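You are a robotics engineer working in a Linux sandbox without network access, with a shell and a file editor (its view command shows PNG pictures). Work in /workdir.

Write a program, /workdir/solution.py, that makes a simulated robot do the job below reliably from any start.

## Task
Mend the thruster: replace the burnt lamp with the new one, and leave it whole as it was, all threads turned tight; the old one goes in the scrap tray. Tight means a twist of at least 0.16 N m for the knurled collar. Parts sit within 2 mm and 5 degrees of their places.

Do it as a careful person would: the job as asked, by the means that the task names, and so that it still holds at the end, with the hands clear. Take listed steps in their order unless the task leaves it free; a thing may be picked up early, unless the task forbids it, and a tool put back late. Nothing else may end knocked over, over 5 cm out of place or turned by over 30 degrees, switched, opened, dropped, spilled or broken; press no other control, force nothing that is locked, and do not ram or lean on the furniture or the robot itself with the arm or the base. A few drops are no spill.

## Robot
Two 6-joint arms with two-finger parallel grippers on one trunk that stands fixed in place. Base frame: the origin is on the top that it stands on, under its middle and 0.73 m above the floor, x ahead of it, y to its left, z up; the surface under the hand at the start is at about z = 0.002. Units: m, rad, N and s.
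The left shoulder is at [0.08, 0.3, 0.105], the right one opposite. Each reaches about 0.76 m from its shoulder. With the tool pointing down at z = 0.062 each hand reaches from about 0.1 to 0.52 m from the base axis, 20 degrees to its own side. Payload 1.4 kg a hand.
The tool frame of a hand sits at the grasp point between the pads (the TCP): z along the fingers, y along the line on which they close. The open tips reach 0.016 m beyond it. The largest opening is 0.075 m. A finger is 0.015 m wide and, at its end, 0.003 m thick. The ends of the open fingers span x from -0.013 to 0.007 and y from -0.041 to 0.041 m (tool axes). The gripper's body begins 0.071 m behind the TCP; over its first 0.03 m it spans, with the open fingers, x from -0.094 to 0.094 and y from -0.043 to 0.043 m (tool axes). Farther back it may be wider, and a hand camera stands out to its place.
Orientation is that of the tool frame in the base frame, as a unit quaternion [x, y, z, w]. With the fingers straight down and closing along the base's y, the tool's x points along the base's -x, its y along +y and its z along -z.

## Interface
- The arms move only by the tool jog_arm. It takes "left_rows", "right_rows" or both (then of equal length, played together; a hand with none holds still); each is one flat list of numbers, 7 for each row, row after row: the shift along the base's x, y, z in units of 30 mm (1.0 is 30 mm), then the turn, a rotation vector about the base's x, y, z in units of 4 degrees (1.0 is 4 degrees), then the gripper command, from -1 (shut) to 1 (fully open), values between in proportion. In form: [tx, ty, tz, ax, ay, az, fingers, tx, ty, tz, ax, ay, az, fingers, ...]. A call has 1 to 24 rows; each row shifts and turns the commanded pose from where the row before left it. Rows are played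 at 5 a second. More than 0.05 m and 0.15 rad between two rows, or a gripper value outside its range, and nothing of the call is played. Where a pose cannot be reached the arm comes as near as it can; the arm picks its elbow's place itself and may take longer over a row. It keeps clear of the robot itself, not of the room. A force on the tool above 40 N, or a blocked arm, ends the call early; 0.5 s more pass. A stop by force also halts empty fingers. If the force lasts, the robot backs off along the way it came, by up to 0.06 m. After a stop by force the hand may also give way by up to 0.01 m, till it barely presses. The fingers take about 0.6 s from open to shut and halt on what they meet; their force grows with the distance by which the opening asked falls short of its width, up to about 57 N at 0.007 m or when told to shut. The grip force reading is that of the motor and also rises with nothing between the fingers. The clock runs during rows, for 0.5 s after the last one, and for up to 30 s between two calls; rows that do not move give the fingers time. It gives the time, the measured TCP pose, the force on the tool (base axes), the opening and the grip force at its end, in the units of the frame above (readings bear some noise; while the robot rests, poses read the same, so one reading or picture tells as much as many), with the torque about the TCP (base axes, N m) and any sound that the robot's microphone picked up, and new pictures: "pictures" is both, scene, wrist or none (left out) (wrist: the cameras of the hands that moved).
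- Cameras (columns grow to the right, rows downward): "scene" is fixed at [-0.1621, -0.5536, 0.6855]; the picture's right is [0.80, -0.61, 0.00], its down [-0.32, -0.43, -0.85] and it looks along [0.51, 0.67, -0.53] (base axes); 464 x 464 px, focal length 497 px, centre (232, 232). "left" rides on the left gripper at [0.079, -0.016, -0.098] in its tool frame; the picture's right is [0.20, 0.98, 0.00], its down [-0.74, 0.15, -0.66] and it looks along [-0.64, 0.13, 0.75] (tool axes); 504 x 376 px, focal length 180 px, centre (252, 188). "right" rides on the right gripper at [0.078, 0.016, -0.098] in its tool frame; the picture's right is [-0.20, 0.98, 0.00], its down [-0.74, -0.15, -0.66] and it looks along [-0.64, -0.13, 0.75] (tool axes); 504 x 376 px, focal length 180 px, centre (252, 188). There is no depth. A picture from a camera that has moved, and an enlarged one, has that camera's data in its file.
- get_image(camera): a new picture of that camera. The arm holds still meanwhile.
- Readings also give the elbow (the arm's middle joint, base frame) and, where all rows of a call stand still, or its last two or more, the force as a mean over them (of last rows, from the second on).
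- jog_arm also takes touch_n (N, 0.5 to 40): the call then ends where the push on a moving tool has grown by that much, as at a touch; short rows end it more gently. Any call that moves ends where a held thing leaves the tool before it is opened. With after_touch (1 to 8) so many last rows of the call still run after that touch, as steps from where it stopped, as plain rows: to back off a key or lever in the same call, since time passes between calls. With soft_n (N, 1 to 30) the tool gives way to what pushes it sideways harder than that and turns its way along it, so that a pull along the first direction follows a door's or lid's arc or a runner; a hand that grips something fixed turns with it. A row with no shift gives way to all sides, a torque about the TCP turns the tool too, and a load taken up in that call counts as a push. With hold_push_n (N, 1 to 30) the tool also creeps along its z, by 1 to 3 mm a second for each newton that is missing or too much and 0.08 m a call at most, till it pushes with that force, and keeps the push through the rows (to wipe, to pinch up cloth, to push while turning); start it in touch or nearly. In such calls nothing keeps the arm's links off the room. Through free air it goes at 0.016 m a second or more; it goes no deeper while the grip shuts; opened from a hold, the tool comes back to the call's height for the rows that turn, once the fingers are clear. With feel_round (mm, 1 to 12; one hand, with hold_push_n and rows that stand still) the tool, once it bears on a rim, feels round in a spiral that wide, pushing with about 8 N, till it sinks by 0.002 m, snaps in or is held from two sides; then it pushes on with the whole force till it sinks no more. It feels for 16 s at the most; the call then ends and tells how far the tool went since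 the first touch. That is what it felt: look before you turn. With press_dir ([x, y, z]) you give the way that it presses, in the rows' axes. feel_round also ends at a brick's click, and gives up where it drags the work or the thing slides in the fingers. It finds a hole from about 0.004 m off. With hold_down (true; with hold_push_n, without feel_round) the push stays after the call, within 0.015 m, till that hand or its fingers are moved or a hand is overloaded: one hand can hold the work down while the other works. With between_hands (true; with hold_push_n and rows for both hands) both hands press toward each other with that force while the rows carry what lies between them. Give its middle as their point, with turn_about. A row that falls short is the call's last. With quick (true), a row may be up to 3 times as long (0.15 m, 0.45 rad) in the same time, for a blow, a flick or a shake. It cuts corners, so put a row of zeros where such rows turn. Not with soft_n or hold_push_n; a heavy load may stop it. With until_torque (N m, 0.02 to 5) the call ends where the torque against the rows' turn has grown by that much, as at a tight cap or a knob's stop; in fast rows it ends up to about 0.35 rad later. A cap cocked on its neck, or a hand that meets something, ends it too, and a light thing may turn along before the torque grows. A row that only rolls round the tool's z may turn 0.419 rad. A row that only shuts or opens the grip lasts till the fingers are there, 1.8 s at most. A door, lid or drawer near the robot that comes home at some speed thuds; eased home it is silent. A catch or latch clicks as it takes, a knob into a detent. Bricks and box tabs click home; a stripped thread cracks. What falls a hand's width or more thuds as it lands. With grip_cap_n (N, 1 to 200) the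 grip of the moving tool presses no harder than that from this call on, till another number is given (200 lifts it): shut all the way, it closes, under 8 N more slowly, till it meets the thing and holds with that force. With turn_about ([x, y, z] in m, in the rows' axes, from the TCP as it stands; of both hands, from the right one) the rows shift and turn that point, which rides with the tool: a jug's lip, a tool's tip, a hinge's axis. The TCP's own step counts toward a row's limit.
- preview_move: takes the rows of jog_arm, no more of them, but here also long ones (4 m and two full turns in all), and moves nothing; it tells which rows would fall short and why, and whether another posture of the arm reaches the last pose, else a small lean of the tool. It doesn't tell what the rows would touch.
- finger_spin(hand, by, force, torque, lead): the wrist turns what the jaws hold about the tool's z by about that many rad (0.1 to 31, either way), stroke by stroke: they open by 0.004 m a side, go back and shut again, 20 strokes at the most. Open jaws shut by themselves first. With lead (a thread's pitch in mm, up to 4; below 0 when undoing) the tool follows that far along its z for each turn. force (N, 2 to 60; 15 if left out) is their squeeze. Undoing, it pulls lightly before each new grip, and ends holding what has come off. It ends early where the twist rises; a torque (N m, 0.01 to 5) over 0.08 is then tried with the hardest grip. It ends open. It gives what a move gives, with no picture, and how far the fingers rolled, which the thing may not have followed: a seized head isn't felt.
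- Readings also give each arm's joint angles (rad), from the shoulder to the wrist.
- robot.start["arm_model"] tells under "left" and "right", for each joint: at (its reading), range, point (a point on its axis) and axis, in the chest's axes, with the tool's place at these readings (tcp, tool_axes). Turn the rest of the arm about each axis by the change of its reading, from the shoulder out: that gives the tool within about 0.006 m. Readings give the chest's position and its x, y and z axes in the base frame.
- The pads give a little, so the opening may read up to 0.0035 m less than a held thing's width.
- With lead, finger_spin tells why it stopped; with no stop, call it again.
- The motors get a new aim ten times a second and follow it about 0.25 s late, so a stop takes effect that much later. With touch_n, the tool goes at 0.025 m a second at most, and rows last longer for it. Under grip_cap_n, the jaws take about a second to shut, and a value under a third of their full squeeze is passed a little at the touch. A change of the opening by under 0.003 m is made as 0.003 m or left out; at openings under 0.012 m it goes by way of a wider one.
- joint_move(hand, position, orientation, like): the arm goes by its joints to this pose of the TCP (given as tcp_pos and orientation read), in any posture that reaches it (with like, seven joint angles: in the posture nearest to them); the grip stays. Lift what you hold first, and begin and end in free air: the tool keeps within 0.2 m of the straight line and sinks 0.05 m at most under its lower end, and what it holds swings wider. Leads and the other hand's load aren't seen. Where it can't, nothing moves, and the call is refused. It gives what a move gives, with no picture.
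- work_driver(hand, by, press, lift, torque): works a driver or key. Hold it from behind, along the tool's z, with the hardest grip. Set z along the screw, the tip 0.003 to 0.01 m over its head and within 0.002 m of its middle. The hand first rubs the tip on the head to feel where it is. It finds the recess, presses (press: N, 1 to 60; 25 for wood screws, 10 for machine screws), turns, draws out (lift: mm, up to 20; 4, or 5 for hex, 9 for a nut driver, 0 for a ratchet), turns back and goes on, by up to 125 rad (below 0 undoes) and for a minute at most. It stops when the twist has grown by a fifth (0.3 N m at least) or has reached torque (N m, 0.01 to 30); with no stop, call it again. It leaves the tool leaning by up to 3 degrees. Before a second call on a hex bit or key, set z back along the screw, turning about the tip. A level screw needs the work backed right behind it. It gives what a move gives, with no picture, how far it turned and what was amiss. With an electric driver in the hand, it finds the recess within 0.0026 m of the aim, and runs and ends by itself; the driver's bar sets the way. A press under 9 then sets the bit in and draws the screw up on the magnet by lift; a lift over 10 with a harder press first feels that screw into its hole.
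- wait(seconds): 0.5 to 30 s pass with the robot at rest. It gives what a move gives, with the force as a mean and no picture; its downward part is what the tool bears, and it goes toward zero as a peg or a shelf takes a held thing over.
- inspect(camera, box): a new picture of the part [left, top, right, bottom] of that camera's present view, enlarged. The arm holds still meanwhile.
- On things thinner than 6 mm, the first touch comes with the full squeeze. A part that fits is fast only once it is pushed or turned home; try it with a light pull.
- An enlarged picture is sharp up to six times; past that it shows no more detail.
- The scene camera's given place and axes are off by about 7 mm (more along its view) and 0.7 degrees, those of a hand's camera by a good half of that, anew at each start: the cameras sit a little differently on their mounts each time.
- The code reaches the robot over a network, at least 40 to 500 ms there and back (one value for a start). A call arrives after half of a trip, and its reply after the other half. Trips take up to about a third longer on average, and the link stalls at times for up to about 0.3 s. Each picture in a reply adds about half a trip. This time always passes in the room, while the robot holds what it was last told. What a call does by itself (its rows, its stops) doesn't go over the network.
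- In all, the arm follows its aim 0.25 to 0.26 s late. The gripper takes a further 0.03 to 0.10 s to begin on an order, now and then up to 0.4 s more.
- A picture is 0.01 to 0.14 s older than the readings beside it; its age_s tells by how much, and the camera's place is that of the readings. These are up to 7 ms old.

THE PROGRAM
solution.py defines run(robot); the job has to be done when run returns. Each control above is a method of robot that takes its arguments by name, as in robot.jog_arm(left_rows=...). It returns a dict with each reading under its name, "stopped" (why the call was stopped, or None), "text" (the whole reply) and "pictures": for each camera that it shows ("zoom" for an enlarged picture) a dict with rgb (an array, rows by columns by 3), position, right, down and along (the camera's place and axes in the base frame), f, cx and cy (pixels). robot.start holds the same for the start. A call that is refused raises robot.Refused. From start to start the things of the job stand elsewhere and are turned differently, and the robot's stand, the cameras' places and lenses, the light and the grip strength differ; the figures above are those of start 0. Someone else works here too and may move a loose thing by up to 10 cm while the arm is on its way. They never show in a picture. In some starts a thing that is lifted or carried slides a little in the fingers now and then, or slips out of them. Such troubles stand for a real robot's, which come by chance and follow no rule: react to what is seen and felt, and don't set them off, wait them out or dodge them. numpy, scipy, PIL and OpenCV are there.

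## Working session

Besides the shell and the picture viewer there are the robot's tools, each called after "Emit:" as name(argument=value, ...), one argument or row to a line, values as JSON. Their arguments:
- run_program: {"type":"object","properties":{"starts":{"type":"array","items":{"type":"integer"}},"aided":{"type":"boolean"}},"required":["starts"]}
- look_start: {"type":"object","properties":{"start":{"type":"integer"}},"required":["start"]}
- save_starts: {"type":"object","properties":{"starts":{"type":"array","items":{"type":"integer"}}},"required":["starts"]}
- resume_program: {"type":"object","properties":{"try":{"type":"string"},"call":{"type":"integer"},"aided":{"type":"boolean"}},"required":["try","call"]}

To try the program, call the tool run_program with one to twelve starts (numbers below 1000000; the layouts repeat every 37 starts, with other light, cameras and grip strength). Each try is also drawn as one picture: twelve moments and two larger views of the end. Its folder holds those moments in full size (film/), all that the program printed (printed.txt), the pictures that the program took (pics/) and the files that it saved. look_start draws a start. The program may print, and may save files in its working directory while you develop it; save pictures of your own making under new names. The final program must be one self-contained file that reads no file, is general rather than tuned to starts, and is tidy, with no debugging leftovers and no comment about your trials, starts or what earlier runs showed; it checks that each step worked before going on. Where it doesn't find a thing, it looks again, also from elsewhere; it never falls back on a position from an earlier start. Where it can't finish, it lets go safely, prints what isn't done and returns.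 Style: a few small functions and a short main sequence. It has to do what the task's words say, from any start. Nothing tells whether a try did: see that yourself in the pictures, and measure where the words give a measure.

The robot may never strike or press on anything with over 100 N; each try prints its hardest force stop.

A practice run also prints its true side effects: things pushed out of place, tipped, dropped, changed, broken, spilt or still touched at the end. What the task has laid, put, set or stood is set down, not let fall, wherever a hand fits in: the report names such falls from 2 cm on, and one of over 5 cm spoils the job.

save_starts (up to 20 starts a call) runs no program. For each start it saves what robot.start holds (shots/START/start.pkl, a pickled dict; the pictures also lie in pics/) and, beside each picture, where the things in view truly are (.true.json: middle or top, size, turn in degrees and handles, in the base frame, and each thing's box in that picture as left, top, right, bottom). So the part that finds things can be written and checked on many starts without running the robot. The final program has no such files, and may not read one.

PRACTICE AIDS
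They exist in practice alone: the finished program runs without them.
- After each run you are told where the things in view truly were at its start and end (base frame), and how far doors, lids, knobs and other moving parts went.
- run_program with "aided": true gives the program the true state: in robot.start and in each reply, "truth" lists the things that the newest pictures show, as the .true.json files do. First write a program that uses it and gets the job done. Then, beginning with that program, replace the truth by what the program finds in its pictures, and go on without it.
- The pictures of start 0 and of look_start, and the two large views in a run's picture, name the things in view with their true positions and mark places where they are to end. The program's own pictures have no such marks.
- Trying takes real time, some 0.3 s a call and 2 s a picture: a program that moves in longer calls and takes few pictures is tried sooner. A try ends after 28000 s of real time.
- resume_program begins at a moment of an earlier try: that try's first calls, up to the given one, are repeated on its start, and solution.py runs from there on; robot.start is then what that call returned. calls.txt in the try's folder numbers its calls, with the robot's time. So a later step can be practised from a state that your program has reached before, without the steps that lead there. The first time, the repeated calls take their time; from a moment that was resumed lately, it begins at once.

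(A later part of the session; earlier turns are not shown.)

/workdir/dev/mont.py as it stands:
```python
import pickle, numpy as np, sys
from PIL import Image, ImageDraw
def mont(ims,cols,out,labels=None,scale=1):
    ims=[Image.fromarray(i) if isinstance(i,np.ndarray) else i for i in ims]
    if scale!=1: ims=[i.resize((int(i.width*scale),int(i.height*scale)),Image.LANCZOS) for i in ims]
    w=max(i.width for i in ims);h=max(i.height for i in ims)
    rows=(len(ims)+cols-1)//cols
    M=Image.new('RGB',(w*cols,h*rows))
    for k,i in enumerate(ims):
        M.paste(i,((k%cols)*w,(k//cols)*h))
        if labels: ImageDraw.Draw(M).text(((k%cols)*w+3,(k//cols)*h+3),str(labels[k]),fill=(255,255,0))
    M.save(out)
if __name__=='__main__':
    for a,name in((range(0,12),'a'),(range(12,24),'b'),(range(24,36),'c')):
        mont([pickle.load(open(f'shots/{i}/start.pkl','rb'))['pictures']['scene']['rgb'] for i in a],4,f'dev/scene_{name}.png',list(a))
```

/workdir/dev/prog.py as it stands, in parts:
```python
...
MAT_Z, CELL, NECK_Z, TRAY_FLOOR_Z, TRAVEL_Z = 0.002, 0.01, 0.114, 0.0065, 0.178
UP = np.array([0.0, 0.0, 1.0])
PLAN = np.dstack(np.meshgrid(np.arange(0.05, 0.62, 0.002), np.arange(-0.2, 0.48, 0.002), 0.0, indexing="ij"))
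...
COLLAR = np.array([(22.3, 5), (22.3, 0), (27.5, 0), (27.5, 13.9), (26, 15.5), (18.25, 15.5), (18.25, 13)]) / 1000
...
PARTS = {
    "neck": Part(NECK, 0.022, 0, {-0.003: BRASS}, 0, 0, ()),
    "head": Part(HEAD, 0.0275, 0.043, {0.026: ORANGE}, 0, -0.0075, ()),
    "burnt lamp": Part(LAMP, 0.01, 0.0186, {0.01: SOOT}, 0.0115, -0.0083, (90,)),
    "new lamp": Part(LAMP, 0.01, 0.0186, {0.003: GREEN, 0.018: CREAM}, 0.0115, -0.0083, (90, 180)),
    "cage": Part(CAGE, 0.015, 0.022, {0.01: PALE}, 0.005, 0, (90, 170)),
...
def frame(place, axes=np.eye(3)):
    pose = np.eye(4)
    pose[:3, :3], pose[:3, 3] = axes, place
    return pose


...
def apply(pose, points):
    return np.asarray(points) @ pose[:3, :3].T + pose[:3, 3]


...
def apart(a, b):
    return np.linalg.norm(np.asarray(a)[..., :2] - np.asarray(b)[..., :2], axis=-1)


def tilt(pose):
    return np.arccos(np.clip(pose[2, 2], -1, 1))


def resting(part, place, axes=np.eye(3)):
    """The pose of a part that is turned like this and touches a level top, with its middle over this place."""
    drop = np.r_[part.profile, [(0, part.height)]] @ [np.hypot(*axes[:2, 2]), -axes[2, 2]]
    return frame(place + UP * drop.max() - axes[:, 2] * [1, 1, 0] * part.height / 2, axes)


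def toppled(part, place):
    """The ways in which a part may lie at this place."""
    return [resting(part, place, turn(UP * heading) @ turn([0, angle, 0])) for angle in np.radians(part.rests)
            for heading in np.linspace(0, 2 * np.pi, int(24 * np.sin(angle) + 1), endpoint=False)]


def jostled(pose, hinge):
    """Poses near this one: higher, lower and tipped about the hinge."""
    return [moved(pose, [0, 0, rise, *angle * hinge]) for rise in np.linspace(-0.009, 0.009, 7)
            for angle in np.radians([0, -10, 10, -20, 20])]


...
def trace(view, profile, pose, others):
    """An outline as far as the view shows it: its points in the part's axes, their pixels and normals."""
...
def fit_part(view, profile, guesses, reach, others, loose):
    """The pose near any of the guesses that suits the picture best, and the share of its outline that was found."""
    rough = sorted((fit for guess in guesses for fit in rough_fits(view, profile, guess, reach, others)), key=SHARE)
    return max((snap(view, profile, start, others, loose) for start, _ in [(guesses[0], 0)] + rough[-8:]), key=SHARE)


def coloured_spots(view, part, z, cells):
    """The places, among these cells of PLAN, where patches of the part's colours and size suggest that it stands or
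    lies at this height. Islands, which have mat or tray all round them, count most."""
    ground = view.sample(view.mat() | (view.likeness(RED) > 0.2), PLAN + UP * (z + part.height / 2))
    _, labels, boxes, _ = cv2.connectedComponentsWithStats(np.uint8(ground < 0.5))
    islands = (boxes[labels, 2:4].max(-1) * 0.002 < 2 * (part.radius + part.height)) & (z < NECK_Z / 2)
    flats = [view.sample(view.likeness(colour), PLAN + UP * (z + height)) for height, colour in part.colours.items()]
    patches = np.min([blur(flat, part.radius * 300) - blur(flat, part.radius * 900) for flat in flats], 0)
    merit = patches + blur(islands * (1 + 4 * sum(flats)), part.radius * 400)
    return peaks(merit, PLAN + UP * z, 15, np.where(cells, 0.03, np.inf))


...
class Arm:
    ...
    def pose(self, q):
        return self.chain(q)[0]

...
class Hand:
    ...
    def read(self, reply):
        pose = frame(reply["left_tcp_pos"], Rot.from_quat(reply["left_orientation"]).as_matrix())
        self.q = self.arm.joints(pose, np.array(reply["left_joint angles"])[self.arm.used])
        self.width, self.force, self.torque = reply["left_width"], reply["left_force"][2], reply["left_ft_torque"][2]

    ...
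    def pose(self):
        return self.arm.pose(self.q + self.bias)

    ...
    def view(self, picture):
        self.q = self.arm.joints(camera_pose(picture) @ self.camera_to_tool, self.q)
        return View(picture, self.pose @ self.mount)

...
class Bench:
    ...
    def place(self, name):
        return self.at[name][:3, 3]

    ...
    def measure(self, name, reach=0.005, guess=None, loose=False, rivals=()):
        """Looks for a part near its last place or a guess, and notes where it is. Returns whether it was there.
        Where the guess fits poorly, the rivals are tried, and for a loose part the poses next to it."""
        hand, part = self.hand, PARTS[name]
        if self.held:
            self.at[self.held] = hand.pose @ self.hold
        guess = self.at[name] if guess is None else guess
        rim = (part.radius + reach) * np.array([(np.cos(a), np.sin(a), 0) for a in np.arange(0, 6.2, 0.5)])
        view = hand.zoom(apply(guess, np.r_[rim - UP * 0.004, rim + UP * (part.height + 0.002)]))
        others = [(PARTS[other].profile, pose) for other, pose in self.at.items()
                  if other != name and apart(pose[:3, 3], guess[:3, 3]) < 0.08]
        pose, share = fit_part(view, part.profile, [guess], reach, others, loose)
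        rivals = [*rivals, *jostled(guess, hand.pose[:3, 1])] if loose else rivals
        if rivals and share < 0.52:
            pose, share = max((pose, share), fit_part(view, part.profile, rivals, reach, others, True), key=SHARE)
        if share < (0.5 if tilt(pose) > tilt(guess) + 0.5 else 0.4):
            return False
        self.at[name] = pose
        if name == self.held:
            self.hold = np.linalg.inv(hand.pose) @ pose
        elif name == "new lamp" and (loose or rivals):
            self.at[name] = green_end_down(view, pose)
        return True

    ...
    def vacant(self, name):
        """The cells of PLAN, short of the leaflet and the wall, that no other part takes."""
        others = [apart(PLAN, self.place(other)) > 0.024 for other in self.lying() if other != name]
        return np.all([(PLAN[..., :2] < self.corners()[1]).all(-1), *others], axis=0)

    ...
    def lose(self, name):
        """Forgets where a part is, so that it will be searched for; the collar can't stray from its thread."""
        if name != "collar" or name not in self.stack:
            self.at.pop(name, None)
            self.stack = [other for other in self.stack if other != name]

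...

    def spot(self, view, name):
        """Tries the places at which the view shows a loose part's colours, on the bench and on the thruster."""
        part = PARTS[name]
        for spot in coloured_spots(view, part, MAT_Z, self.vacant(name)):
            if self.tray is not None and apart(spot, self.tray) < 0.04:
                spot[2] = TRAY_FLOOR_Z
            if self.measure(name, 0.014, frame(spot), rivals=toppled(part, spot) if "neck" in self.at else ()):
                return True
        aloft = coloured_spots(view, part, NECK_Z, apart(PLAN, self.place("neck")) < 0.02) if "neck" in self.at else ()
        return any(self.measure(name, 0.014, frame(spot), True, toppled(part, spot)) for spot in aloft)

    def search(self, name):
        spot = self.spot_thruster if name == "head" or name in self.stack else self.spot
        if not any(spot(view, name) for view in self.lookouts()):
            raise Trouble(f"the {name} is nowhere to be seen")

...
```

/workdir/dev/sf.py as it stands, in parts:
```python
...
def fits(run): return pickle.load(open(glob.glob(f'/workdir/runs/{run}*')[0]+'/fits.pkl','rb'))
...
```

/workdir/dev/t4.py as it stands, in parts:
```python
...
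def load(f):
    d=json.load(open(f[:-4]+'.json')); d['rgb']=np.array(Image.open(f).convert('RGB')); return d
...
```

```bash
cd /workdir && ls runs | tail -12; for s in 53 55 57; do echo ==== $s; cat runs/046_start$s/printed.txt | head -20; grep -n "DROP\|searched\|STEP\|x[0-9][0-9]* \|stopped\|!! jog" runs/046_start$s/trace.txt | cut -c1-200 | head -70; done
```

```text
042_start141
043_start119
044_start119
045_start119
046_start51
046_start52
046_start53
046_start55
046_start56
046_start57
046_start58
046_start60
==== 53
Once more for the collar: it slipped out of the fingers.
Can't screw the collar tight: the hand can't get at the collar.
Not done: screw the collar tight
1:[0] STEP 0 find the thruster, the new lamp and the scrap tray real 0s thruster body[0.392, 0.229, 0.058]y-149t0
12:[20] STEP 1 take the collar off real 23s thruster body[0.392, 0.229, 0.058]y-149t0
55:[143] STEP 2 take the dome off real 160s thruster body[0.392, 0.229, 0.058]y-149t0
69:[190] STEP 3 take the cage off real 197s thruster body[0.392, 0.229, 0.058]y-149t0
84:[237] STEP 4 put the burnt lamp in the scrap tray real 235s thruster body[0.392, 0.229, 0.058]y-149t0
99:[280] STEP 5 put the new lamp in real 276s thruster body[0.392, 0.229, 0.058]y-149t0
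105:[296]   !! DROP new lamp from [255.   46.3  35.4] neck [381.8 226.1 114. ] 0.0187
112:[329]   !! DROP new lamp from [393.  224.4 140.8] neck [382.1 226.2 114. ] 0.0187
116:[341] STEP 6 put the cage back real 324s thruster body[0.392, 0.229, 0.058]y-149t0
132:[415] STEP 7 put the dome back real 381s thruster body[0.392, 0.229, 0.058]y-149t0
147:[484] STEP 8 screw the collar tight real 437s thruster body[0.392, 0.229, 0.058]y-149t0
158:[528]   !! DROP collar from [393.7 225.5 158.7] neck [382.  226.2 114. ] 0.0338
160:[534]    fit collar [362.1 194.6  27.7] x26 tilt90@172 sc0.15 
162:[535]    fit collar [573.5  57.   10.5] x26 tilt174@-72 sc0.19 
164:[536]    fit collar [563.8 344.8  12.6] x26 tilt175@45 sc0.32 
166:[540]    fit collar [357.7 207.5  24.3] x26 tilt89@-101 sc0.17 
168:[541]    fit collar [573.6 343.2   8.4] x26 tilt178@66 sc0.33 
170:[542]    fit collar [ 300.8 -156.    25. ] x26 tilt91@-159 sc0.27 
172:[546]    fit collar [340.5 195.6  31.8] x26 tilt92@30 sc0.15 
174:[547]    fit collar [567.2 338.6  26.9] x26 tilt90@-71 sc0.23 
176:[548]    fit collar [595.3  47.6  -1.3] x26 tilt175@-44 sc0.19 
178:[552]    fit collar [354.5 189.4  40.5] x26 tilt88@86 sc0.16 
180:[553]    fit collar [559.2 336.3  31.1] x26 tilt90@-70 sc0.26 
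182:[554]    fit collar [528.6   2.3  42.2] x26 tilt94@58 sc0.31 
184:[558]    fit collar [ 388.   139.  -129.1] x26 tilt92@-149 sc0.39 
186:[559]    fit collar [565.   11.7  21.8] x26 tilt90@-31 sc0.17 
188:[560]    fit collar [563.  345.1  10.8] x26 tilt177@45 sc0.31 
190:[564]    fit collar [351.2 245.6  27.4] x26 tilt90@-73 sc0.18 
192:[565]    fit collar [367.4 172.3  37. ] x26 tilt93@129 sc0.15 
194:[566]    fit collar [540.6  18.6  28.2] x26 tilt91@-13 sc0.14 
196:[570]    fit collar [565.6  -6.5  30.2] x26 tilt91@88 sc0.57 
197:[570]   !! searched collar [565.6  -6.5  30.2] 91 knurled collar[0.392, 0.229, 0.12]y-93t0
==== 55
Once more for the cage: it slipped out of the fingers.
Once more for the cage: the fingers haven't shut on it.
Once more for the cage: the fingers haven't shut on it.
Once more for the cage: the fingers haven't shut on it.
Once more for the cage: it has moved.
Once more for the collar: it slipped out of the fingers.
Can't screw the collar tight: the arm was stopped on its way.
Not done: screw the collar tight
1:[0] STEP 0 find the thruster, the new lamp and the scrap tray real 0s thruster body[0.436, 0.153, 0.058]y-115t0
15:[22] STEP 1 take the collar off real 24s thruster body[0.436, 0.153, 0.058]y-115t0
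59:[159] STEP 2 take the dome off real 170s thruster body[0.436, 0.153, 0.058]y-114t0
74:[205] STEP 3 take the cage off real 201s thruster body[0.436, 0.153, 0.058]y-114t0
82:[235]   !! DROP cage from [475.4 347.4 151.2] neck [446.  160.3 114. ] 0.0
84:[241]    fit cage [439.7 202.4  17.2] x30 tilt91@77 sc0.32 
86:[242]    fit cage [477.5  96.9   1.8] x30 tilt87@173 sc0.29 
88:[243]    fit cage [390.9 122.   27.6] x30 tilt99@65 sc0.68 
89:[243]   !! searched cage [390.9 122.   27.6] 99 vane cage[0.477, 0.347, 0.013]y-90t0
98:[266]    fit cage [449.1 221.   14. ] x30 tilt90@-115 sc0.24 
100:[267]    fit cage [463.8 105.8  14.3] x30 tilt88@174 sc0.29 
102:[268]    fit cage [400.6 116.2  16.7] x30 tilt98@66 sc0.69 
103:[268]   !! searched cage [400.6 116.2  16.7] 98 vane cage[0.477, 0.347, 0.013]y-90t0
113:[299]    fit cage [446.6 180.    2.3] x30 tilt98@81 sc0.28 
115:[300]    fit cage [460.6 107.3  18. ] x30 tilt90@175 sc0.29 
117:[301]    fit cage [394.5 119.5  23.5] x30 tilt98@66 sc0.69 
118:[301]   !! searched cage [394.5 119.5  23.5] 98 vane cage[0.477, 0.347, 0.013]y-90t0
127:[324]    fit cage [420.2 224.1  42.4] x30 tilt90@-114 sc0.32 
129:[325]    fit cage [469.9 103.3  11.9] x30 tilt94@176 sc0.30 
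131:[326]    fit cage [577.6 440.8   6.4] x30 tilt63@-157 sc0.39 
134:[330]   !! searched cage [487.3 354.1   2. ] 0 vane cage[0.477, 0.347, 0.013]y-90t0
138:[336]    fit cage [478.9 346.4  -2. ] x35 tilt29@-151 sc0.06 
141:[342]   !! searched cage [461.3 286.4   2. ] 0 vane cage[0.451, 0.279, 0.013]y-60t0
158:[390] STEP 4 put the burnt lamp in the scrap tray real 506s thruster body[0.436, 0.153, 0.058]y-114t0
175:[436] STEP 5 put the new lamp in real 538s thruster body[0.436, 0.153, 0.058]y-114t0
191:[508] STEP 6 put the cage back real 584s thruster body[0.436, 0.153, 0.058]y-114t0
207:[578] STEP 7 put the dome back real 633s thruster body[0.436, 0.153, 0.058]y-114t0
223:[660] STEP 8 screw the collar tight real 684s thruster body[0.436, 0.153, 0.058]y-114t0
236:[714]   !! DROP collar from [435.9 153.7 145.1] neck [446.4 160.1 114. ] 0.0342
239:[720]    fit collar [566.4  70.4  26.8] x26 tilt90@-23 sc0.20 
241:[721]    fit collar [423.1 147.2  25.7] x26 tilt87@-118 sc0.20 
243:[722]    fit collar [598.4 403.    1.3] x26 tilt175@90 sc0.30 
246:[726]    fit collar [412.1 127.9  27.3] x26 tilt88@-114 sc0.40 
248:[727]    fit collar [443.3 203.5  29.6] x26 tilt88@-116 sc0.23 
250:[728]    fit collar [553.7 387.1  29.8] x26 tilt175@153 sc0.24 
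253:[732]    fit collar [406.3 116.   27.7] x26 tilt93@60 sc0.18 
255:[733]    fit collar [593.4  59.5   4.3] x26 tilt174@-132 sc0.19 
257:[734]    fit collar [441.  200.7  27.4] x26 tilt91@-85 sc0.17 
260:[738]    fit collar [508.4  83.6 -92.5] x26 tilt90@-114 sc0.41 
262:[739]    fit collar [566.4  74.5  21.3] x26 tilt94@-16 sc0.21 
264:[740]    fit collar [579.  398.2  15. ] x26 tilt177@-44 sc0.23 
266:[744]    fit collar [413.2 158.8  45.6] x26 tilt92@-129 sc0.13 
268:[745]    fit collar [445.1 209.5  30.7] x26 tilt86@69 sc0.15 
270:[746]    fit collar [578.  399.1  15.1] x26 tilt175@99 sc0.26 
273:[750]    fit collar [433.4 118.8  24.2] x26 tilt91@101 sc0.15 
275:[751]    fit collar [539.9  59.8  51.8] x26 tilt86@-99 sc0.21 
277:[752]    fit collar [556.4 264.9  32.8] x26 tilt88@17 sc0.20 
280:[756]    fit collar [426.5 142.6  25.7] x26 tilt88@-57 sc0.42 
282:[757]    fit collar [559.5  44.5  38.2] x26 tilt93@-86 sc0.48 
284:[758]    fit collar [447.5 206.3  19.7] x26 tilt91@-55 sc0.23 
287:[762]    fit collar [443.5 139.9  29.4] x26 tilt89@-84 sc0.19 
289:[763]    fit collar [  46.5 -202.3   28.9] x26 tilt90@1 sc0.15 
291:[764]    fit collar [441.7 205.5  31.3] x26 tilt91@-114 sc0.14 
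294:[768]    fit collar [439.8 138.1  29.6] x26 tilt89@-87 sc0.16 
296:[769]    fit collar [582.3  54.2  17.6] x26 tilt173@-90 sc0.20 
298:[770]    fit collar [547.3 386.   34.1] x26 tilt88@28 sc0.31 
300:[774]    fit collar [467.4 191.9  22.4] x26 tilt91@-144 sc0.14 
302:[775]    fit collar [431.8 241.8  77.4] x26 tilt84@-114 sc0.16 
304:[776]    fit collar [ 507.3 -180.1   36.9] x26 tilt88@17 sc0.31 
307:[780]    fit collar [416.2 146.4  31. ] x26 tilt89@-114 sc0.18 
309:[781]    fit collar [448.5 226.   36.2] x26 tilt87@-114 sc0.62 
310:[781]   !! searched collar [448.5 226.   36.2] 87 knurled collar[0.436, 0.153, 0.12]y-57t0
315:[787]    fit collar [ 479.   250.3 -142.5] x35 tilt98@-114 sc0.75 
316:[788]   !! jog_arm: stopped in row 8 (left hand): the force on the tool passed its limit at 40 N (the readings are from after the stop); the commanded pose is now the measured one stopped in row 8
319:[791]   !! jog_arm: stopped in row 12 (left hand): the force on the tool passed its limit at 44 N (the readings are from after the stop); the commanded pose is now the measured one stopped in row 
321:[793]    fit collar [ 477.4  256.  -140.1] x35 tilt99@-115 sc0.32 
322:[796]   !! jog_arm:  left hand out of reach, approached as far as the arm can: row 8 (row 8: joint 4 at its end (1 is at the shoulder); short by 0.007 m and 0.122 rad) w 0.0729
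323:[796]   !! searched collar [ 482.   256.1 -141. ] 99 knurled collar[0.426, 0.152, 0.12]y-47t0
==== 57
Once more for the burnt lamp: it slipped out of the fingers.
Once more for the new lamp: it slipped out of the fingers.
Once more for the new lamp: it has moved.
Once more for the new lamp: it has moved.
1:[0] STEP 0 find the thruster, the new lamp and the scrap tray real 0s thruster body[0.395, 0.084, 0.058]y-102t0
11:[17] STEP 1 take the collar off real 18s thruster body[0.395, 0.084, 0.058]y-102t0
57:[151] STEP 2 take the dome off real 160s thruster body[0.395, 0.084, 0.058]y-102t0
71:[195] STEP 3 take the cage off real 191s thruster body[0.395, 0.084, 0.058]y-102t0
87:[242] STEP 4 put the burnt lamp in the scrap tray real 229s thruster body[0.395, 0.084, 0.058]y-102t0
100:[273]   !! DROP burnt lamp from [300.8 289.7  99.2] neck [395.5  91.4 114. ] 0.0
102:[279]   !! searched burnt lamp [302.7 298.7   6.5] 0 burnt lamp[0.302, 0.291, 0.016]y-72t0
115:[316]   !! DROP burnt lamp from [301.3 283.5  25.1] neck [395.5  91.4 114. ] 0.0189
119:[320] STEP 5 put the new lamp in real 302s thruster body[0.395, 0.084, 0.058]y-102t0
128:[345]    fit new lamp [371.8 -59.3  37.1] x35 tilt1@-136 sc0.50 hold[ 2.1  0.6 27.4][-14.6  -0.6]
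132:[359]   !! DROP new lamp from [395.2  87.4 145.1] neck [395.4  90.9 114. ] 0.0
135:[365]    fit new lamp [322.1 249.1  16. ] x26 tilt106@-2 sc0.41 
137:[366]    fit new lamp [511.7  -8.1  41.8] x26 tilt165@-44 sc0.52 
139:[366]   !! searched new lamp [515.2 -11.6  23.9] 15 lamp[0.396, 0.084, 0.115]y114t0 burnt lamp[0.303, 0.283, 0.016]y-75t0
143:[372]    fit new lamp [518.4 -19.9  26.7] x35 tilt16@136 sc0.18 
146:[378]    fit new lamp [513.4  -7.7  40.1] x26 tilt165@-44 sc0.52 
148:[378]   !! searched new lamp [516.7 -10.9  22.1] 15 lamp[0.396, 0.084, 0.115]y114t0 burnt lamp[0.303, 0.283, 0.016]y-75t0
152:[384]    fit new lamp [512.  -18.   30.2] x35 tilt9@100 sc0.18 
155:[390]    fit new lamp [514.5  -9.   38.8] x26 tilt165@-43 sc0.49 
157:[391]    fit new lamp [ 545.2 -157.   -14.6] x26 tilt86@-96 sc0.42 
159:[392]    fit new lamp [497.  -76.9  11. ] x26 tilt92@-3 sc0.39 
161:[393]   !! searched new lamp [398.   89.3 104.4] 1 lamp[0.396, 0.084, 0.115]y114t0 burnt lamp[0.303, 0.283, 0.016]y-75t0
169:[418]    fit new lamp [395.   91.  143.1] x35 tilt1@128 sc0.52 hold[ 3.9  0.4 27.4][-15.   -0.2]
177:[460] STEP 6 put the cage back real 486s thruster body[0.395, 0.084, 0.058]y-102t0
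193:[523] STEP 7 put the dome back real 529s thruster body[0.395, 0.084, 0.058]y-102t0
209:[610] STEP 8 screw the collar tight real 583s thruster body[0.395, 0.084, 0.058]y-102t0
```

```bash
cd /workdir && cat dev/sf.py; cat dev/rf.py; cat dev/tr.py; cat dev/stub.py; ls runs/042_start111 runs/042_start111/film | head -40
```

```text
"""show fits: sf.py run 'expr on f' [cols scale] - overlays of logged fits"""
import sys,glob,pickle,numpy as np,cv2; sys.path.insert(0,'/workdir/dev')
import prog as P
from mont import *
def draw(f,T=None):
    v=f['view']; im=cv2.resize(np.ascontiguousarray(v.rgb),None,fx=2,fy=2,interpolation=cv2.INTER_CUBIC)
    _,uv,_=P.trace(v,P.PARTS[f['name']].profile,f['T'] if T is None else T,f['others'])
    for u in uv: cv2.circle(im,tuple(np.round(u*2+0.5).astype(int)),1,(0,255,0),-1)
    return Image.fromarray(im)
def fits(run): return pickle.load(open(glob.glob(f'/workdir/runs/{run}*')[0]+'/fits.pkl','rb'))
if __name__=='__main__':
    L=[f for f in fits(sys.argv[1]) if eval(sys.argv[2],dict(f))][:12]
    mont([draw(f) for f in L],int(sys.argv[3]) if len(sys.argv)>3 else 3,'/workdir/dev/m.png',[f"{f['n']} {f['name']} {f['sc']:.2f}" for f in L],float(sys.argv[4]) if len(sys.argv)>4 else 0.6)
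"""refit logged fits: rf.py run 'expr'"""
import sys,time; sys.path.insert(0,'/workdir/dev')
from sf import *
np.set_printoptions(precision=1,suppress=True)
conv=lambda p:next(v.profile for v in P.PARTS.values() if abs(v.profile[:,0].max()-p[:,0].max())<2e-4 and abs(v.profile[:,1].max()-p[:,1].max())<2e-4)
D={}
for run in sys.argv[1].split(','):
  seen=set()
  for f in fits(run):
    if not eval(sys.argv[2],dict(f)) or f['n'] in seen: continue
    seen.add(f['n']); oth=[(conv(p),T) for p,T in f['others']]; pr=P.PARTS[f['name']].profile
    t=time.time(); T,sc=P.fit_part(f['view'],pr,[f['guess']],f['reach'],oth,f['loose'])
    if f["loose"] and sc<0.4: T,sc=max((T,sc),P.fit_part(f['view'],pr,P.jostled(f['guess'],f['tool'][:3,1]),f['reach'],oth,True),key=P.SHARE)
    d=(T[:3,3]-f['T'][:3,3])*1e3; u=f['T'][:2,3]-f['view'].pose[:2,3]
    if f['sc']>0.45: D.setdefault((f['name'],f['held']==f['name']),[]).append([d[:2]@u/np.linalg.norm(u),d[2],sc-f['sc']])
    if abs(sc-f['sc'])>0.08 or (sc>0.4 and np.abs(d).max()>0.8): print(run,f['n'],f['name'],f"{f['sc']:.2f}->{sc:.2f}",T[:3,3]*1e3,d,round(np.degrees(P.tilt(T))),f'{time.time()-t:.2f}s')
for k,v in D.items(): print(k,len(v),[round(float(x),2) for x in np.median(v,0)])
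"""short digest of traces: tr.py prefix [starts]"""
import sys,glob,re
for d in sorted(glob.glob(f'/workdir/runs/{sys.argv[1]}*')):
    if len(sys.argv)>2 and d.split('start')[-1] not in sys.argv[2:]: continue
    print('==',d.split('/')[-1]); low={}; last=None
    for l in open(d+'/trace.txt'):
        l=l.rstrip()
        m=re.search(r'fit (.+?) \[.*sc(\S+)',l)
        h=re.search(r'hold\[(.*?)\]',l)
        if 'shut_on' in l: last=None
        if h and float(m[2])>=0.4:
            z=float(h[1].split()[2]); plan={'collar':19.9,'dome':24.7,'cage':20.8}.get(m[1],27.1)
            if abs(z-(plan if last is None else last))>(3 if last is None else 1.5): print('   slid?',last,l[:140])
            last=z
        if m:
            sc=float(m[2])
            if sc>=0.4: low[m[1]]=min(low.get(m[1],1),sc)
            elif sc>0.37 or 'hold' in l: print(l[:130])
        elif 'END' in l: pass
        elif 'nip True' in l: print(re.sub('thruster |knurled |scrap |vane ','',re.sub(r'idle (\S+) .*((\s\S+){9} thruster body)',r'idle \1 ..\2',l))[:330])
        elif '!! preview' in l: pass
        elif '!!' in l or 'look False' in l: print(l[:200])
        elif ' steer ' in l and float(l.split()[4])>3.5 and '|-' not in l[-8:]: print(l[:30],l[-75:])
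    print('   '+open(d+'/printed.txt').read()[-600:])
import sys; sys.path.insert(0,'/workdir/dev')
import wrap
def run(robot): wrap.run(robot)
runs/042_start111:
calls.txt
film
film.png
pics
printed.txt
solution.py

runs/042_start111/film:
00_0s.png
01_33s.png
02_69s.png
03_116s.png
04_172s.png
05_240s.png
06_334s.png
07_459s.png
08_599s.png
09_738s.png
10_867s.png
11_1003s.png
```

```bash
cd /workdir && cat > dev/tp.py <<'EOF'
"""statistics of tilted fits against the truth"""
import sys,glob,pickle,os,numpy as np,cv2; sys.path.insert(0,'/workdir/dev')
import prog as P
np.set_printoptions(precision=0,suppress=True)
TN={'new lamp':'lamp','burnt lamp':'burnt lamp','cage':'vane cage','dome':'dome','collar':'knurled collar'}
for d in sorted(glob.glob('/workdir/runs/0[34]*')):
    if not os.path.exists(d+'/fits.pkl') or d.split('/')[-1]<'030': continue
    try: L=pickle.load(open(d+'/fits.pkl','rb'))
    except Exception as e: print(d,e); continue
    for f in L:
        if f['held']==f['name'] or f['sc']<0.4 or f['name'] not in TN or P.tilt(f['T'])<0.5 or 'guesses' not in f or len(f['guesses'])==1 or not f['truth']: continue
        part=P.PARTS[f['name']]; T=f['T']; v=f['view']
        t=[t for t in f['truth'] if t['name']==TN[f['name']] or (f['name']=='dome' and 'dome' in t['name'])]
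        mid=P.apply(T,P.UP*part.profile[:,1].max()/2)
        err=np.linalg.norm(mid-t[0]['centre'])*1e3 if t else -1
        ray=mid-v.pose[:3,3]; dist=np.linalg.norm(ray); ray/=dist
        low=T[2,3]-P.resting(part,np.zeros(3),T[:3,:3])[2,3]
        print(d.split('/')[-1],f['n'],f['name'],f"sc{f['sc']:.2f} tilt{np.degrees(P.tilt(T)):.0f} true{t[0]['tilt'] if t else ''} err{err:.0f} edge{abs(ray@T[:3,2]):.2f} low{low*1e3:.0f} dist{dist*1e3:.0f} n{len(P.trace(v,part.profile,T,f['others'])[0])}", 'FALSE' if err>25 or err<0 else '')
EOF
python3 dev/tp.py
```

```text
030_start6 526 cage sc0.76 tilt166 true166 err15 edge0.81 low4 dist305 n228 
030_start6 581 cage sc0.77 tilt166 true166 err13 edge0.77 low3 dist304 n228 
030_start6 629 cage sc0.48 tilt86 true166 err29 edge0.07 low9 dist154 n228 FALSE
030_start6 636 cage sc0.47 tilt65 true166 err29 edge0.07 low8 dist158 n228 FALSE
030_start6 639 cage sc0.74 tilt55 true166 err30 edge0.05 low7 dist136 n228 FALSE
030_start6 642 cage sc0.43 tilt41 true160 err32 edge0.05 low15 dist124 n122 FALSE
030_start6 654 cage sc0.74 tilt167 true166 err13 edge0.69 low3 dist333 n228 
031_start6 581 cage sc0.75 tilt166 true166 err13 edge0.77 low3 dist304 n228 
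031_start6 633 cage sc0.73 tilt178 true180 err13 edge0.98 low2 dist166 n198 
031_start6 895 dome sc0.45 tilt74 true156 err323 edge0.97 low35 dist505 n316 FALSE
031_start6 896 dome sc0.48 tilt88 true156 err14 edge0.53 low0 dist309 n281 
031_start6 908 dome sc0.47 tilt66 true156 err341 edge0.98 low25 dist426 n318 FALSE
031_start6 925 dome sc0.52 tilt114 true156 err348 edge0.03 low27 dist435 n237 FALSE
031_start6 941 dome sc0.45 tilt64 true156 err344 edge0.99 low24 dist428 n347 FALSE
031_start6 962 dome sc0.43 tilt77 true156 err362 edge0.96 low13 dist488 n314 FALSE
031_start6 967 dome sc0.59 tilt98 true156 err364 edge0.04 low9 dist419 n233 FALSE
032_start30 384 new lamp sc0.41 tilt109 true0 err186 edge0.71 low7 dist307 n157 FALSE
032_start30 423 new lamp sc0.44 tilt87 true0 err382 edge0.42 low-12 dist491 n159 FALSE
032_start30 533 new lamp sc0.42 tilt110 true0 err191 edge0.72 low-1 dist316 n157 FALSE
032_start30 584 new lamp sc0.40 tilt108 true0 err189 edge0.70 low2 dist313 n157 FALSE
038_start30 608 new lamp sc0.41 tilt179 true0 err100 edge0.97 low3 dist276 n149 FALSE
046_start53 570 collar sc0.57 tilt91 true0 err300 edge0.02 low2 dist430 n494 FALSE
046_start55 243 cage sc0.68 tilt99 true0 err234 edge0.02 low11 dist376 n126 FALSE
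046_start55 268 cage sc0.69 tilt98 true0 err236 edge0.02 low-0 dist396 n230 FALSE
046_start55 301 cage sc0.69 tilt98 true0 err235 edge0.02 low7 dist386 n230 FALSE
046_start55 738 collar sc0.41 tilt90 true0 err236 edge0.02 low-120 dist478 n469 FALSE
046_start55 756 collar sc0.42 tilt88 true0 err96 edge0.02 low-2 dist371 n281 FALSE
046_start55 757 collar sc0.48 tilt93 true0 err189 edge0.02 low10 dist439 n494 FALSE
046_start55 781 collar sc0.62 tilt87 true0 err107 edge0.02 low9 dist352 n494 FALSE
046_start55 787 collar sc0.75 tilt98 true0 err281 edge0.02 low-172 dist417 n283 FALSE
046_start57 365 new lamp sc0.41 tilt106 true0 err204 edge0.74 low1 dist323 n157 FALSE
046_start57 366 new lamp sc0.52 tilt165 true0 err171 edge0.70 low21 dist522 n157 FALSE
046_start57 378 new lamp sc0.52 tilt165 true0 err173 edge0.69 low20 dist529 n157 FALSE
046_start57 390 new lamp sc0.49 tilt165 true0 err175 edge0.69 low18 dist531 n157 FALSE
046_start57 391 new lamp sc0.42 tilt86 true0 err318 edge0.58 low-25 dist665 n159 FALSE
```

```bash
cd /workdir && cp dev/prog.py dev/prog_046.py && python3 - <<'EOF'
s=open('dev/prog.py').read()
s=s.replace('''def coloured_spots(view, part, z, cells):''','''def believable(view, part, guess, pose, share):
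    """Whether a fit is sure enough, and leaves the part on the level where it was guessed. A fit that topples it
    needs more, and a sight of its rims: seen edge-on, an outline is a mere box, which any corner suits."""
    before, after = (p[2, 3] - resting(part, 0 * UP, p[:3, :3])[2, 3] for p in (guess, pose))
    sight = pose[:3, 3] - view.pose[:3, 3]
    edge_on = abs(sight @ pose[:3, 2]) < 0.15 * np.linalg.norm(sight)
    sure = share >= 0.5 and not edge_on if tilt(pose) > tilt(guess) + 0.5 else share >= 0.4
    return sure and abs(after - before) < 0.012


def coloured_spots(view, part, z, cells):''')
s=s.replace('''        if share < (0.5 if tilt(pose) > tilt(guess) + 0.5 else 0.4):
            return False
''','''        if not believable(view, part, guess, pose, share):
            return False
''')
old=s[s.index('    def spot(self, view, name):'):s.index('    def search(self, name):')]
new='''    def spot(self, view, name):
        """Tries the places at which the view shows a loose part's colours, and then the thruster's top."""
        part = PARTS[name]
        for spot in coloured_spots(view, part, MAT_Z, self.vacant(name)):
            if self.tray is not None and apart(spot, self.tray) < 0.04:
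                spot[2] = TRAY_FLOOR_Z
            if self.measure(name, 0.014, frame(spot), rivals=toppled(part, spot) if "neck" in self.at else ()):
                return True
        if "neck" not in self.at:
            return False
        neck = self.place("neck")
        aloft = [neck] if name == "collar" else coloured_spots(view, part, NECK_Z, apart(PLAN, neck) < 0.02)
        return any(self.measure(name, 0.014, frame(spot), True, toppled(part, spot)) for spot in aloft)

'''
s=s.replace(old,new)
open('dev/prog.py','w').write(s)
EOF
cat > dev/ab.py <<'EOF'
"""fit an absent part on the thruster in logged close views: how high do false shares go?"""
import sys; sys.path.insert(0,'/workdir/dev')
from sf import *
np.set_printoptions(precision=1,suppress=True)
for run in sys.argv[1].split(','):
    seen=set()
    for f in fits(run):
        if f['name'] in('dome','cage','burnt lamp') and not f['held'] and f['T'][2,3]>0.09 and f['sc']>0.45 and f['name'] not in seen:
            seen.add(f['name']); part=P.PARTS['collar']; g=P.frame([*f['T'][:2,3],P.NECK_Z])
            oth=list(f['others'])+[(P.PARTS[f['name']].profile,f['T'])]
            oth=[o for o in oth if o[0].shape!=P.COLLAR.shape or o[0][:,0].max()<0.027]
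            T,sc=max(P.fit_part(f['view'],part.profile,[g],0.014,oth,True),P.fit_part(f['view'],part.profile,P.toppled(part,g[:3,3])+P.jostled(g,f['tool'][:3,1]),0.014,oth,True),key=P.SHARE)
            print(run,f['name'],f'{sc:.2f}',(T[:3,3]-g[:3,3])*1e3,round(np.degrees(P.tilt(T))),P.believable(f['view'],part,g,T,sc))
EOF
python3 dev/ab.py 046_start51,046_start52,046_start53,046_start56,046_start58,046_start60
```

```text
046_start51 dome 0.21 [ 14.9  -4.5 -13.7] 18 False
046_start51 cage 0.40 [  7.3 -23.   22.5] 92 False
046_start51 burnt lamp 0.30 [-4.6 -8.9 33.8] 90 False
046_start52 dome 0.24 [  9.6  -5.2 -12.6] 21 False
046_start52 cage 0.24 [  2.4 -17.4  23.9] 90 False
046_start52 burnt lamp 0.27 [ 7.7  6.3 31. ] 89 False
046_start53 dome 0.22 [1.6 6.4 2. ] 22 False
046_start53 cage 0.20 [-3.8 -2.2 34.2] 91 False
046_start53 burnt lamp 0.24 [ 1.9 -8.5 28.5] 88 False
046_start56 dome 0.23 [  5.2   3.7 -12.6] 20 False
046_start56 cage 0.19 [ -5.5 -21.1  28.4] 91 False
046_start56 burnt lamp 0.25 [ 1.9 10.  32. ] 89 False
046_start58 dome 0.22 [  5.8   4.1 -12.5] 12 False
046_start58 cage 0.33 [10.9 13.7 29.7] 90 False
046_start58 burnt lamp 0.26 [ 2.2 -6.4 29.4] 89 False
046_start60 dome 0.23 [ 5.5  3.  -9.7] 21 False
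046_start60 cage 0.32 [-16.6 -17.9  37.7] 87 False
046_start60 burnt lamp 0.30 [ 2.9  9.4 34. ] 90 False
```

```bash
cd /workdir && diff dev/prog_046.py dev/prog.py; cat solution.py; sed -n 525,535p runs/046_start53/calls.txt | cut -c1-160; sed -n 150,160p runs/046_start53/trace.txt | cut -c1-200
```

```text
338a339,348
> def believable(view, part, guess, pose, share):
>     """Whether a fit is sure enough, and leaves the part on the level where it was guessed. A fit that topples it
>     needs more, and a sight of its rims: seen edge-on, an outline is a mere box, which any corner suits."""
>     before, after = (p[2, 3] - resting(part, 0 * UP, p[:3, :3])[2, 3] for p in (guess, pose))
>     sight = pose[:3, 3] - view.pose[:3, 3]
>     edge_on = abs(sight @ pose[:3, 2]) < 0.15 * np.linalg.norm(sight)
>     sure = share >= 0.5 and not edge_on if tilt(pose) > tilt(guess) + 0.5 else share >= 0.4
>     return sure and abs(after - before) < 0.012
> 
> 
630c640
<         if share < (0.5 if tilt(pose) > tilt(guess) + 0.5 else 0.4):
---
>         if not believable(view, part, guess, pose, share):
715c725
<         """Tries the places at which the view shows a loose part's colours, on the bench and on the thruster."""
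---
>         """Tries the places at which the view shows a loose part's colours, and then the thruster's top."""
722c732,735
<         aloft = coloured_spots(view, part, NECK_Z, apart(PLAN, self.place("neck")) < 0.02) if "neck" in self.at else ()
---
>         if "neck" not in self.at:
>             return False
>         neck = self.place("neck")
>         aloft = [neck] if name == "collar" else coloured_spots(view, part, NECK_Z, apart(PLAN, neck) < 0.02)
import sys; sys.path.insert(0,'/workdir/dev')
import wrap
def run(robot): wrap.run(robot,drops=3)
525 684.9 s jog_arm
526 685.8 s jog_arm
527 686.8 s jog_arm
528 691.2 s jog_arm
529 693.0 s jog_arm
530 694.4 s jog_arm
531 696.6 s jog_arm
532 697.9 s jog_arm
533 698.1 s get_image
534 699.0 s inspect
535 708.5 s inspect
[494]    fit collar [299.8 138.7   2. ] d[-0.1 -0.   0.1] tilt0@4 sc0.73 
[497]    fit collar [299.6 138.9   2.1] d[-0.2  0.2  0.1] tilt0@-3 sc0.77 
[502]    settle 5 [ 0.7 -1.4  3.9] (-0.9,-0.2,0.1|0) (-0.8,0.1,-0.2|0) (-1.0,0.2,-0.8|-0) (0.7,-0.1,-0.7|0) (0.3,-0.4,-0.5|-0) [-0.1  0.1 -0. ]
[503]   shut_on collar w0.0538 T0.01 thruster body[0.392, 0.229, 0.058]y-149t0 knurled collar[0.31, 0.142, 0.01]y-114t0
[513]    steer 10 left -1.4 (-1.6,1.6,-33.1|0) (-0.5,0.2,-27.4|-0) (0.6,0.7,-22.5|-1) (0.6,-0.5,-17.9|-1) (-0.4,0.9,-12.5|-1) (-0.1,0.2,-7.8|-0) (0.3,-0.4,-4.0|-0) (-0.8,-0.2,-2.0|-1) (0.4,0.6,-0.0|-1
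[514]    fit collar [300.4 138.5  38.7] d[0.4 0.2 0.2] tilt0@-165 sc0.70 hold[ 1.3  0.4 19.2][-15.    0.1]
[519]    fit collar [380.3 223.2 155.7] d[-0.  0. -0.] tilt1@10 sc0.77 hold[ 1.4  0.5 19.2][-15.1   0.1]
[520]    fit dome [382.4 226.8 114. ] d[0.4 0.1 0. ]  sc0.81 
[528]   !! DROP collar from [393.7 225.5 158.7] neck [382.  226.2 114. ] 0.0338
[534]    fit collar [359.5 192.7   2. ] d[ 1.5 -1.3  0. ]  sc0.12 
[534]    fit collar [362.1 194.6  27.7] x26 tilt90@172 sc0.15 
```

```bash
cd /workdir && cat > solution.py <<'EOF'
import sys; sys.path.insert(0,'/workdir/dev')
import wrap, prog as P
def dropped(b):
    b.hand.aim=b.hand.q; b.hand.jaws=0.8; b.lose('collar')
def run(robot): wrap.run(robot,resume=('046_start53',8),before={8:dropped})
EOF
```

```text
(no output)
```

Emit:
resume_program(
  try="046_start53",
  call=530,
  aided=true,
)

```text
start 53: the program ran to its end; ended at 1042 s after 198 calls; force stops 0; side effects: none; picture: runs/047_start53/film.png
truly, at the start (base frame, m): thruster body middle [0.392, 0.229, 0.058], turned -149.0 degrees; lamp middle [0.259, 0.06, 0.012], turned -148.0 degrees; thruster dome middle [0.392, 0.229, 0.132], turned -149.0 degrees; knurled collar middle [0.392, 0.229, 0.114], turned -149.0 degrees; scrap top [0.356, 0.024, 0.006], turned 107.0 degrees; landing leg middle [0.441, -0.263, 0.044], turned 180.0 degrees; landing leg middle [0.441, -0.219, 0.044], turned -180.0 degrees; white fuel tank middle [0.34, -0.262, 0.024], turned -90.0 degrees; landing leg middle [0.441, -0.175, 0.044], turned -180.0 degrees; orange fuel tank middle [0.34, -0.202, 0.024], turned -90.0 degrees; moon base middle [0.37, -0.412, 0.037], turned -90.0 degrees; orange fuel tank middle [0.27, -0.262, 0.024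], turned -90.0 degrees; landing leg middle [0.441, -0.131, 0.044], turned -180.0 degrees; leaflet middle [0.644, -0.442, 0.133], turned -90.0 degrees; scrap tray middle [0.356, 0.024, 0.013], turned 107.0 degrees; leaflet middle [0.647, 0.192, 0.133], turned -90.0 degrees
truly, at the end (base frame, m): thruster body middle [0.39, 0.23, 0.058], turned -153.0 degrees; thruster dome middle [0.391, 0.23, 0.132], turned -154.0 degrees; knurled collar middle [0.39, 0.23, 0.114], turned -98.0 degrees; burnt lamp middle [0.359, 0.02, 0.016], turned 179.0 degrees; scrap top [0.356, 0.024, 0.006], turned 107.0 degrees; landing leg middle [0.441, -0.263, 0.044], turned 180.0 degrees; landing leg middle [0.441, -0.219, 0.044], turned -180.0 degrees; white fuel tank middle [0.34, -0.262, 0.024], turned -90.0 degrees; landing leg middle [0.441, -0.175, 0.044], turned -180.0 degrees; orange fuel tank middle [0.34, -0.202, 0.024], turned -90.0 degrees; moon base middle [0.37, -0.412, 0.037], turned -90.0 degrees; orange fuel tank middle [0.27, -0.262, 0.024], turned -90.0 degrees; landing leg middle [0.441, -0.131, 0.044], turned -180.0 degrees; leaflet middle [0.644, -0.442, 0.133], turned -90.0 degrees; leaflet middle [0.647, 0.192, 0.133], turned -90.0 degrees; scrap tray middle [0.356, 0.024, 0.013], turned 107.0 degrees
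```

```bash
cd /workdir && cat runs/047_start53/printed.txt; head -30 runs/047_start53/trace.txt | cut -c1-190; python3 dev/tr.py 047; cat > solution.py <<'EOF'
import sys; sys.path.insert(0,'/workdir/dev')
import wrap
def run(robot): wrap.run(robot,drops=3)
EOF
```

```text
[484] STEP 8 screw the collar tight real 0s thruster body[0.392, 0.229, 0.058]y-149t0
[484] STEP 18
[488]    fit collar [359.3 192.7   2. ] d[ 1.3 -1.3  0. ]  sc0.11 
[488]    fit collar [348.5 198.1  26. ] x26 tilt90@71 sc0.18 
[489]    fit collar [561.7  50.6   2. ] d[13.7 -7.4  0. ]  sc0.17 
[489]    fit collar [534.1  61.3  30.1] x26 tilt93@-41 sc0.20 
[490]    fit collar [557.5 344.1   2. ] d[11.5 -9.9  0. ]  sc0.22 
[490]    fit collar [565.7 345.   11.4] x26 tilt175@40 sc0.30 
[491]    fit collar [384.3 226.3 110.3] d[ 2.3  0.1 -3.7] tilt1@-78 sc0.38 
[491]    fit collar [386.4 222.6 148.7] x61 tilt88@-103 sc0.54 
[495]    fit collar [362.  194.1   2. ] d[4.  0.1 0. ]  sc0.12 
[495]    fit collar [339.9 199.9  29.9] x26 tilt90@-0 sc0.15 
[496]    fit collar [562.8 340.6   2. ] d[14.8  0.6  0. ]  sc0.24 
[496]    fit collar [573.5 342.9   8.8] x26 tilt177@56 sc0.33 
[497]    fit collar [398.8 259.8   2. ] d[  4.8 -10.2   0. ]  sc0.10 
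[497]    fit collar [421.2 265.5  11.9] x26 tilt89@-83 sc0.18 
[498]    fit collar [382.9 225.7 111.5] d[ 0.9 -0.5 -2.5] tilt1@48 sc0.56 
[498]   !! searched collar [382.9 225.7 111.5] 1 knurled collar[0.392, 0.229, 0.12]y-93t0
[503]    look True [ 0.5 -5.  -0.1] [-0.   0.4 -0.2] bias [-1.3  0.4 -0.1  3.5 -3.1  1.1]
[504]    fit collar [381.8 226.2 112.6] d[-1.1  0.5  1.2] tilt0@18 sc0.68 
[507]    fit collar [381.6 226.3 112.4] d[-0.1  0.1 -0.3] tilt0@4 sc0.73 
[510]    fit collar [381.9 226.2 112.3] d[ 0.2 -0.1 -0. ] tilt0@35 sc0.77 
[514]   shut_on collar w0.0538 T0.0 thruster body[0.392, 0.229, 0.058]y-149t0 knurled collar[0.392, 0.229, 0.12]y-93t0
[523]    steer 9 left -0.8 (0.0,-0.0,-34.7|-0) (0.6,0.5,-26.9|-1) (-0.9,-0.8,-22.3|-2) (0.5,0.6,-16.1|-2) (0.3,0.5,-10.6|-1) (-0.0,0.9,-5.8|-2) (0.1,-0.7,-2.7|-1) (0.0,0.9,-1.4|-1) (0.6,0.3,
[524]    fit collar [382.1 226.1 148. ] d[-0.3 -0.4 -0.1] tilt0@-18 sc0.75 hold[ 1.   0.5 20.3][-15.1  -0.3]
[527]    fit collar [381.1 227.1 152.7] d[ 0. -0.  0.] tilt0@-64 sc0.75 hold[ 1.   0.5 20.3][-15.1  -0.3]
[528]    fit dome [381.7 226.6 114. ] d[-0.3 -0.1  0. ]  sc0.84 
[542]    steer 11 left -0.1 (0.3,-0.5,30.7|0) (-0.2,0.6,26.1|0) (0.2,0.6,22.7|-0) (0.5,-0.2,19.7|-0) (0.2,0.3,16.6|-0) (0.4,-0.3,13.2|0) (-0.1,0.3,10.8|-0) (-0.4,-1.2,7.3|0) (-0.1,-0.6,4.8|0
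[556]    steer 11 left 1.3 (-0.1,-0.1,9.2|-0) (0.3,-0.2,6.4|-1) (-0.6,-0.1,2.5|-0) (-0.4,-0.0,1.8|1) (-0.4,0.1,1.7|3) (-0.5,0.1,1.7|2) (-0.4,0.1,1.6|4) (-0.4,0.1,1.6|2) (-0.5,-0.1,1.3|0) (-0
[558]   let_go collar w0.0668 T0.04 thruster body[0.392, 0.229, 0.058]y-149t0 knurled collar[0.392, 0.229, 0.12]y-151t0
== 047_start53
[491]    fit collar [384.3 226.3 110.3] d[ 2.3  0.1 -3.7] tilt1@-78 sc0.38
[498]   !! searched collar [382.9 225.7 111.5] 1 knurled collar[0.392, 0.229, 0.12]y-93t0
[677]    nip True idle 0.04 .. 0.19 0.24 0.24 0.28 0.42 0.3 0.18 0.36 0.49 body[0.391, 0.23, 0.058]y-153t0 collar[0.391, 0.23, 0.114]y-97t0
   
```

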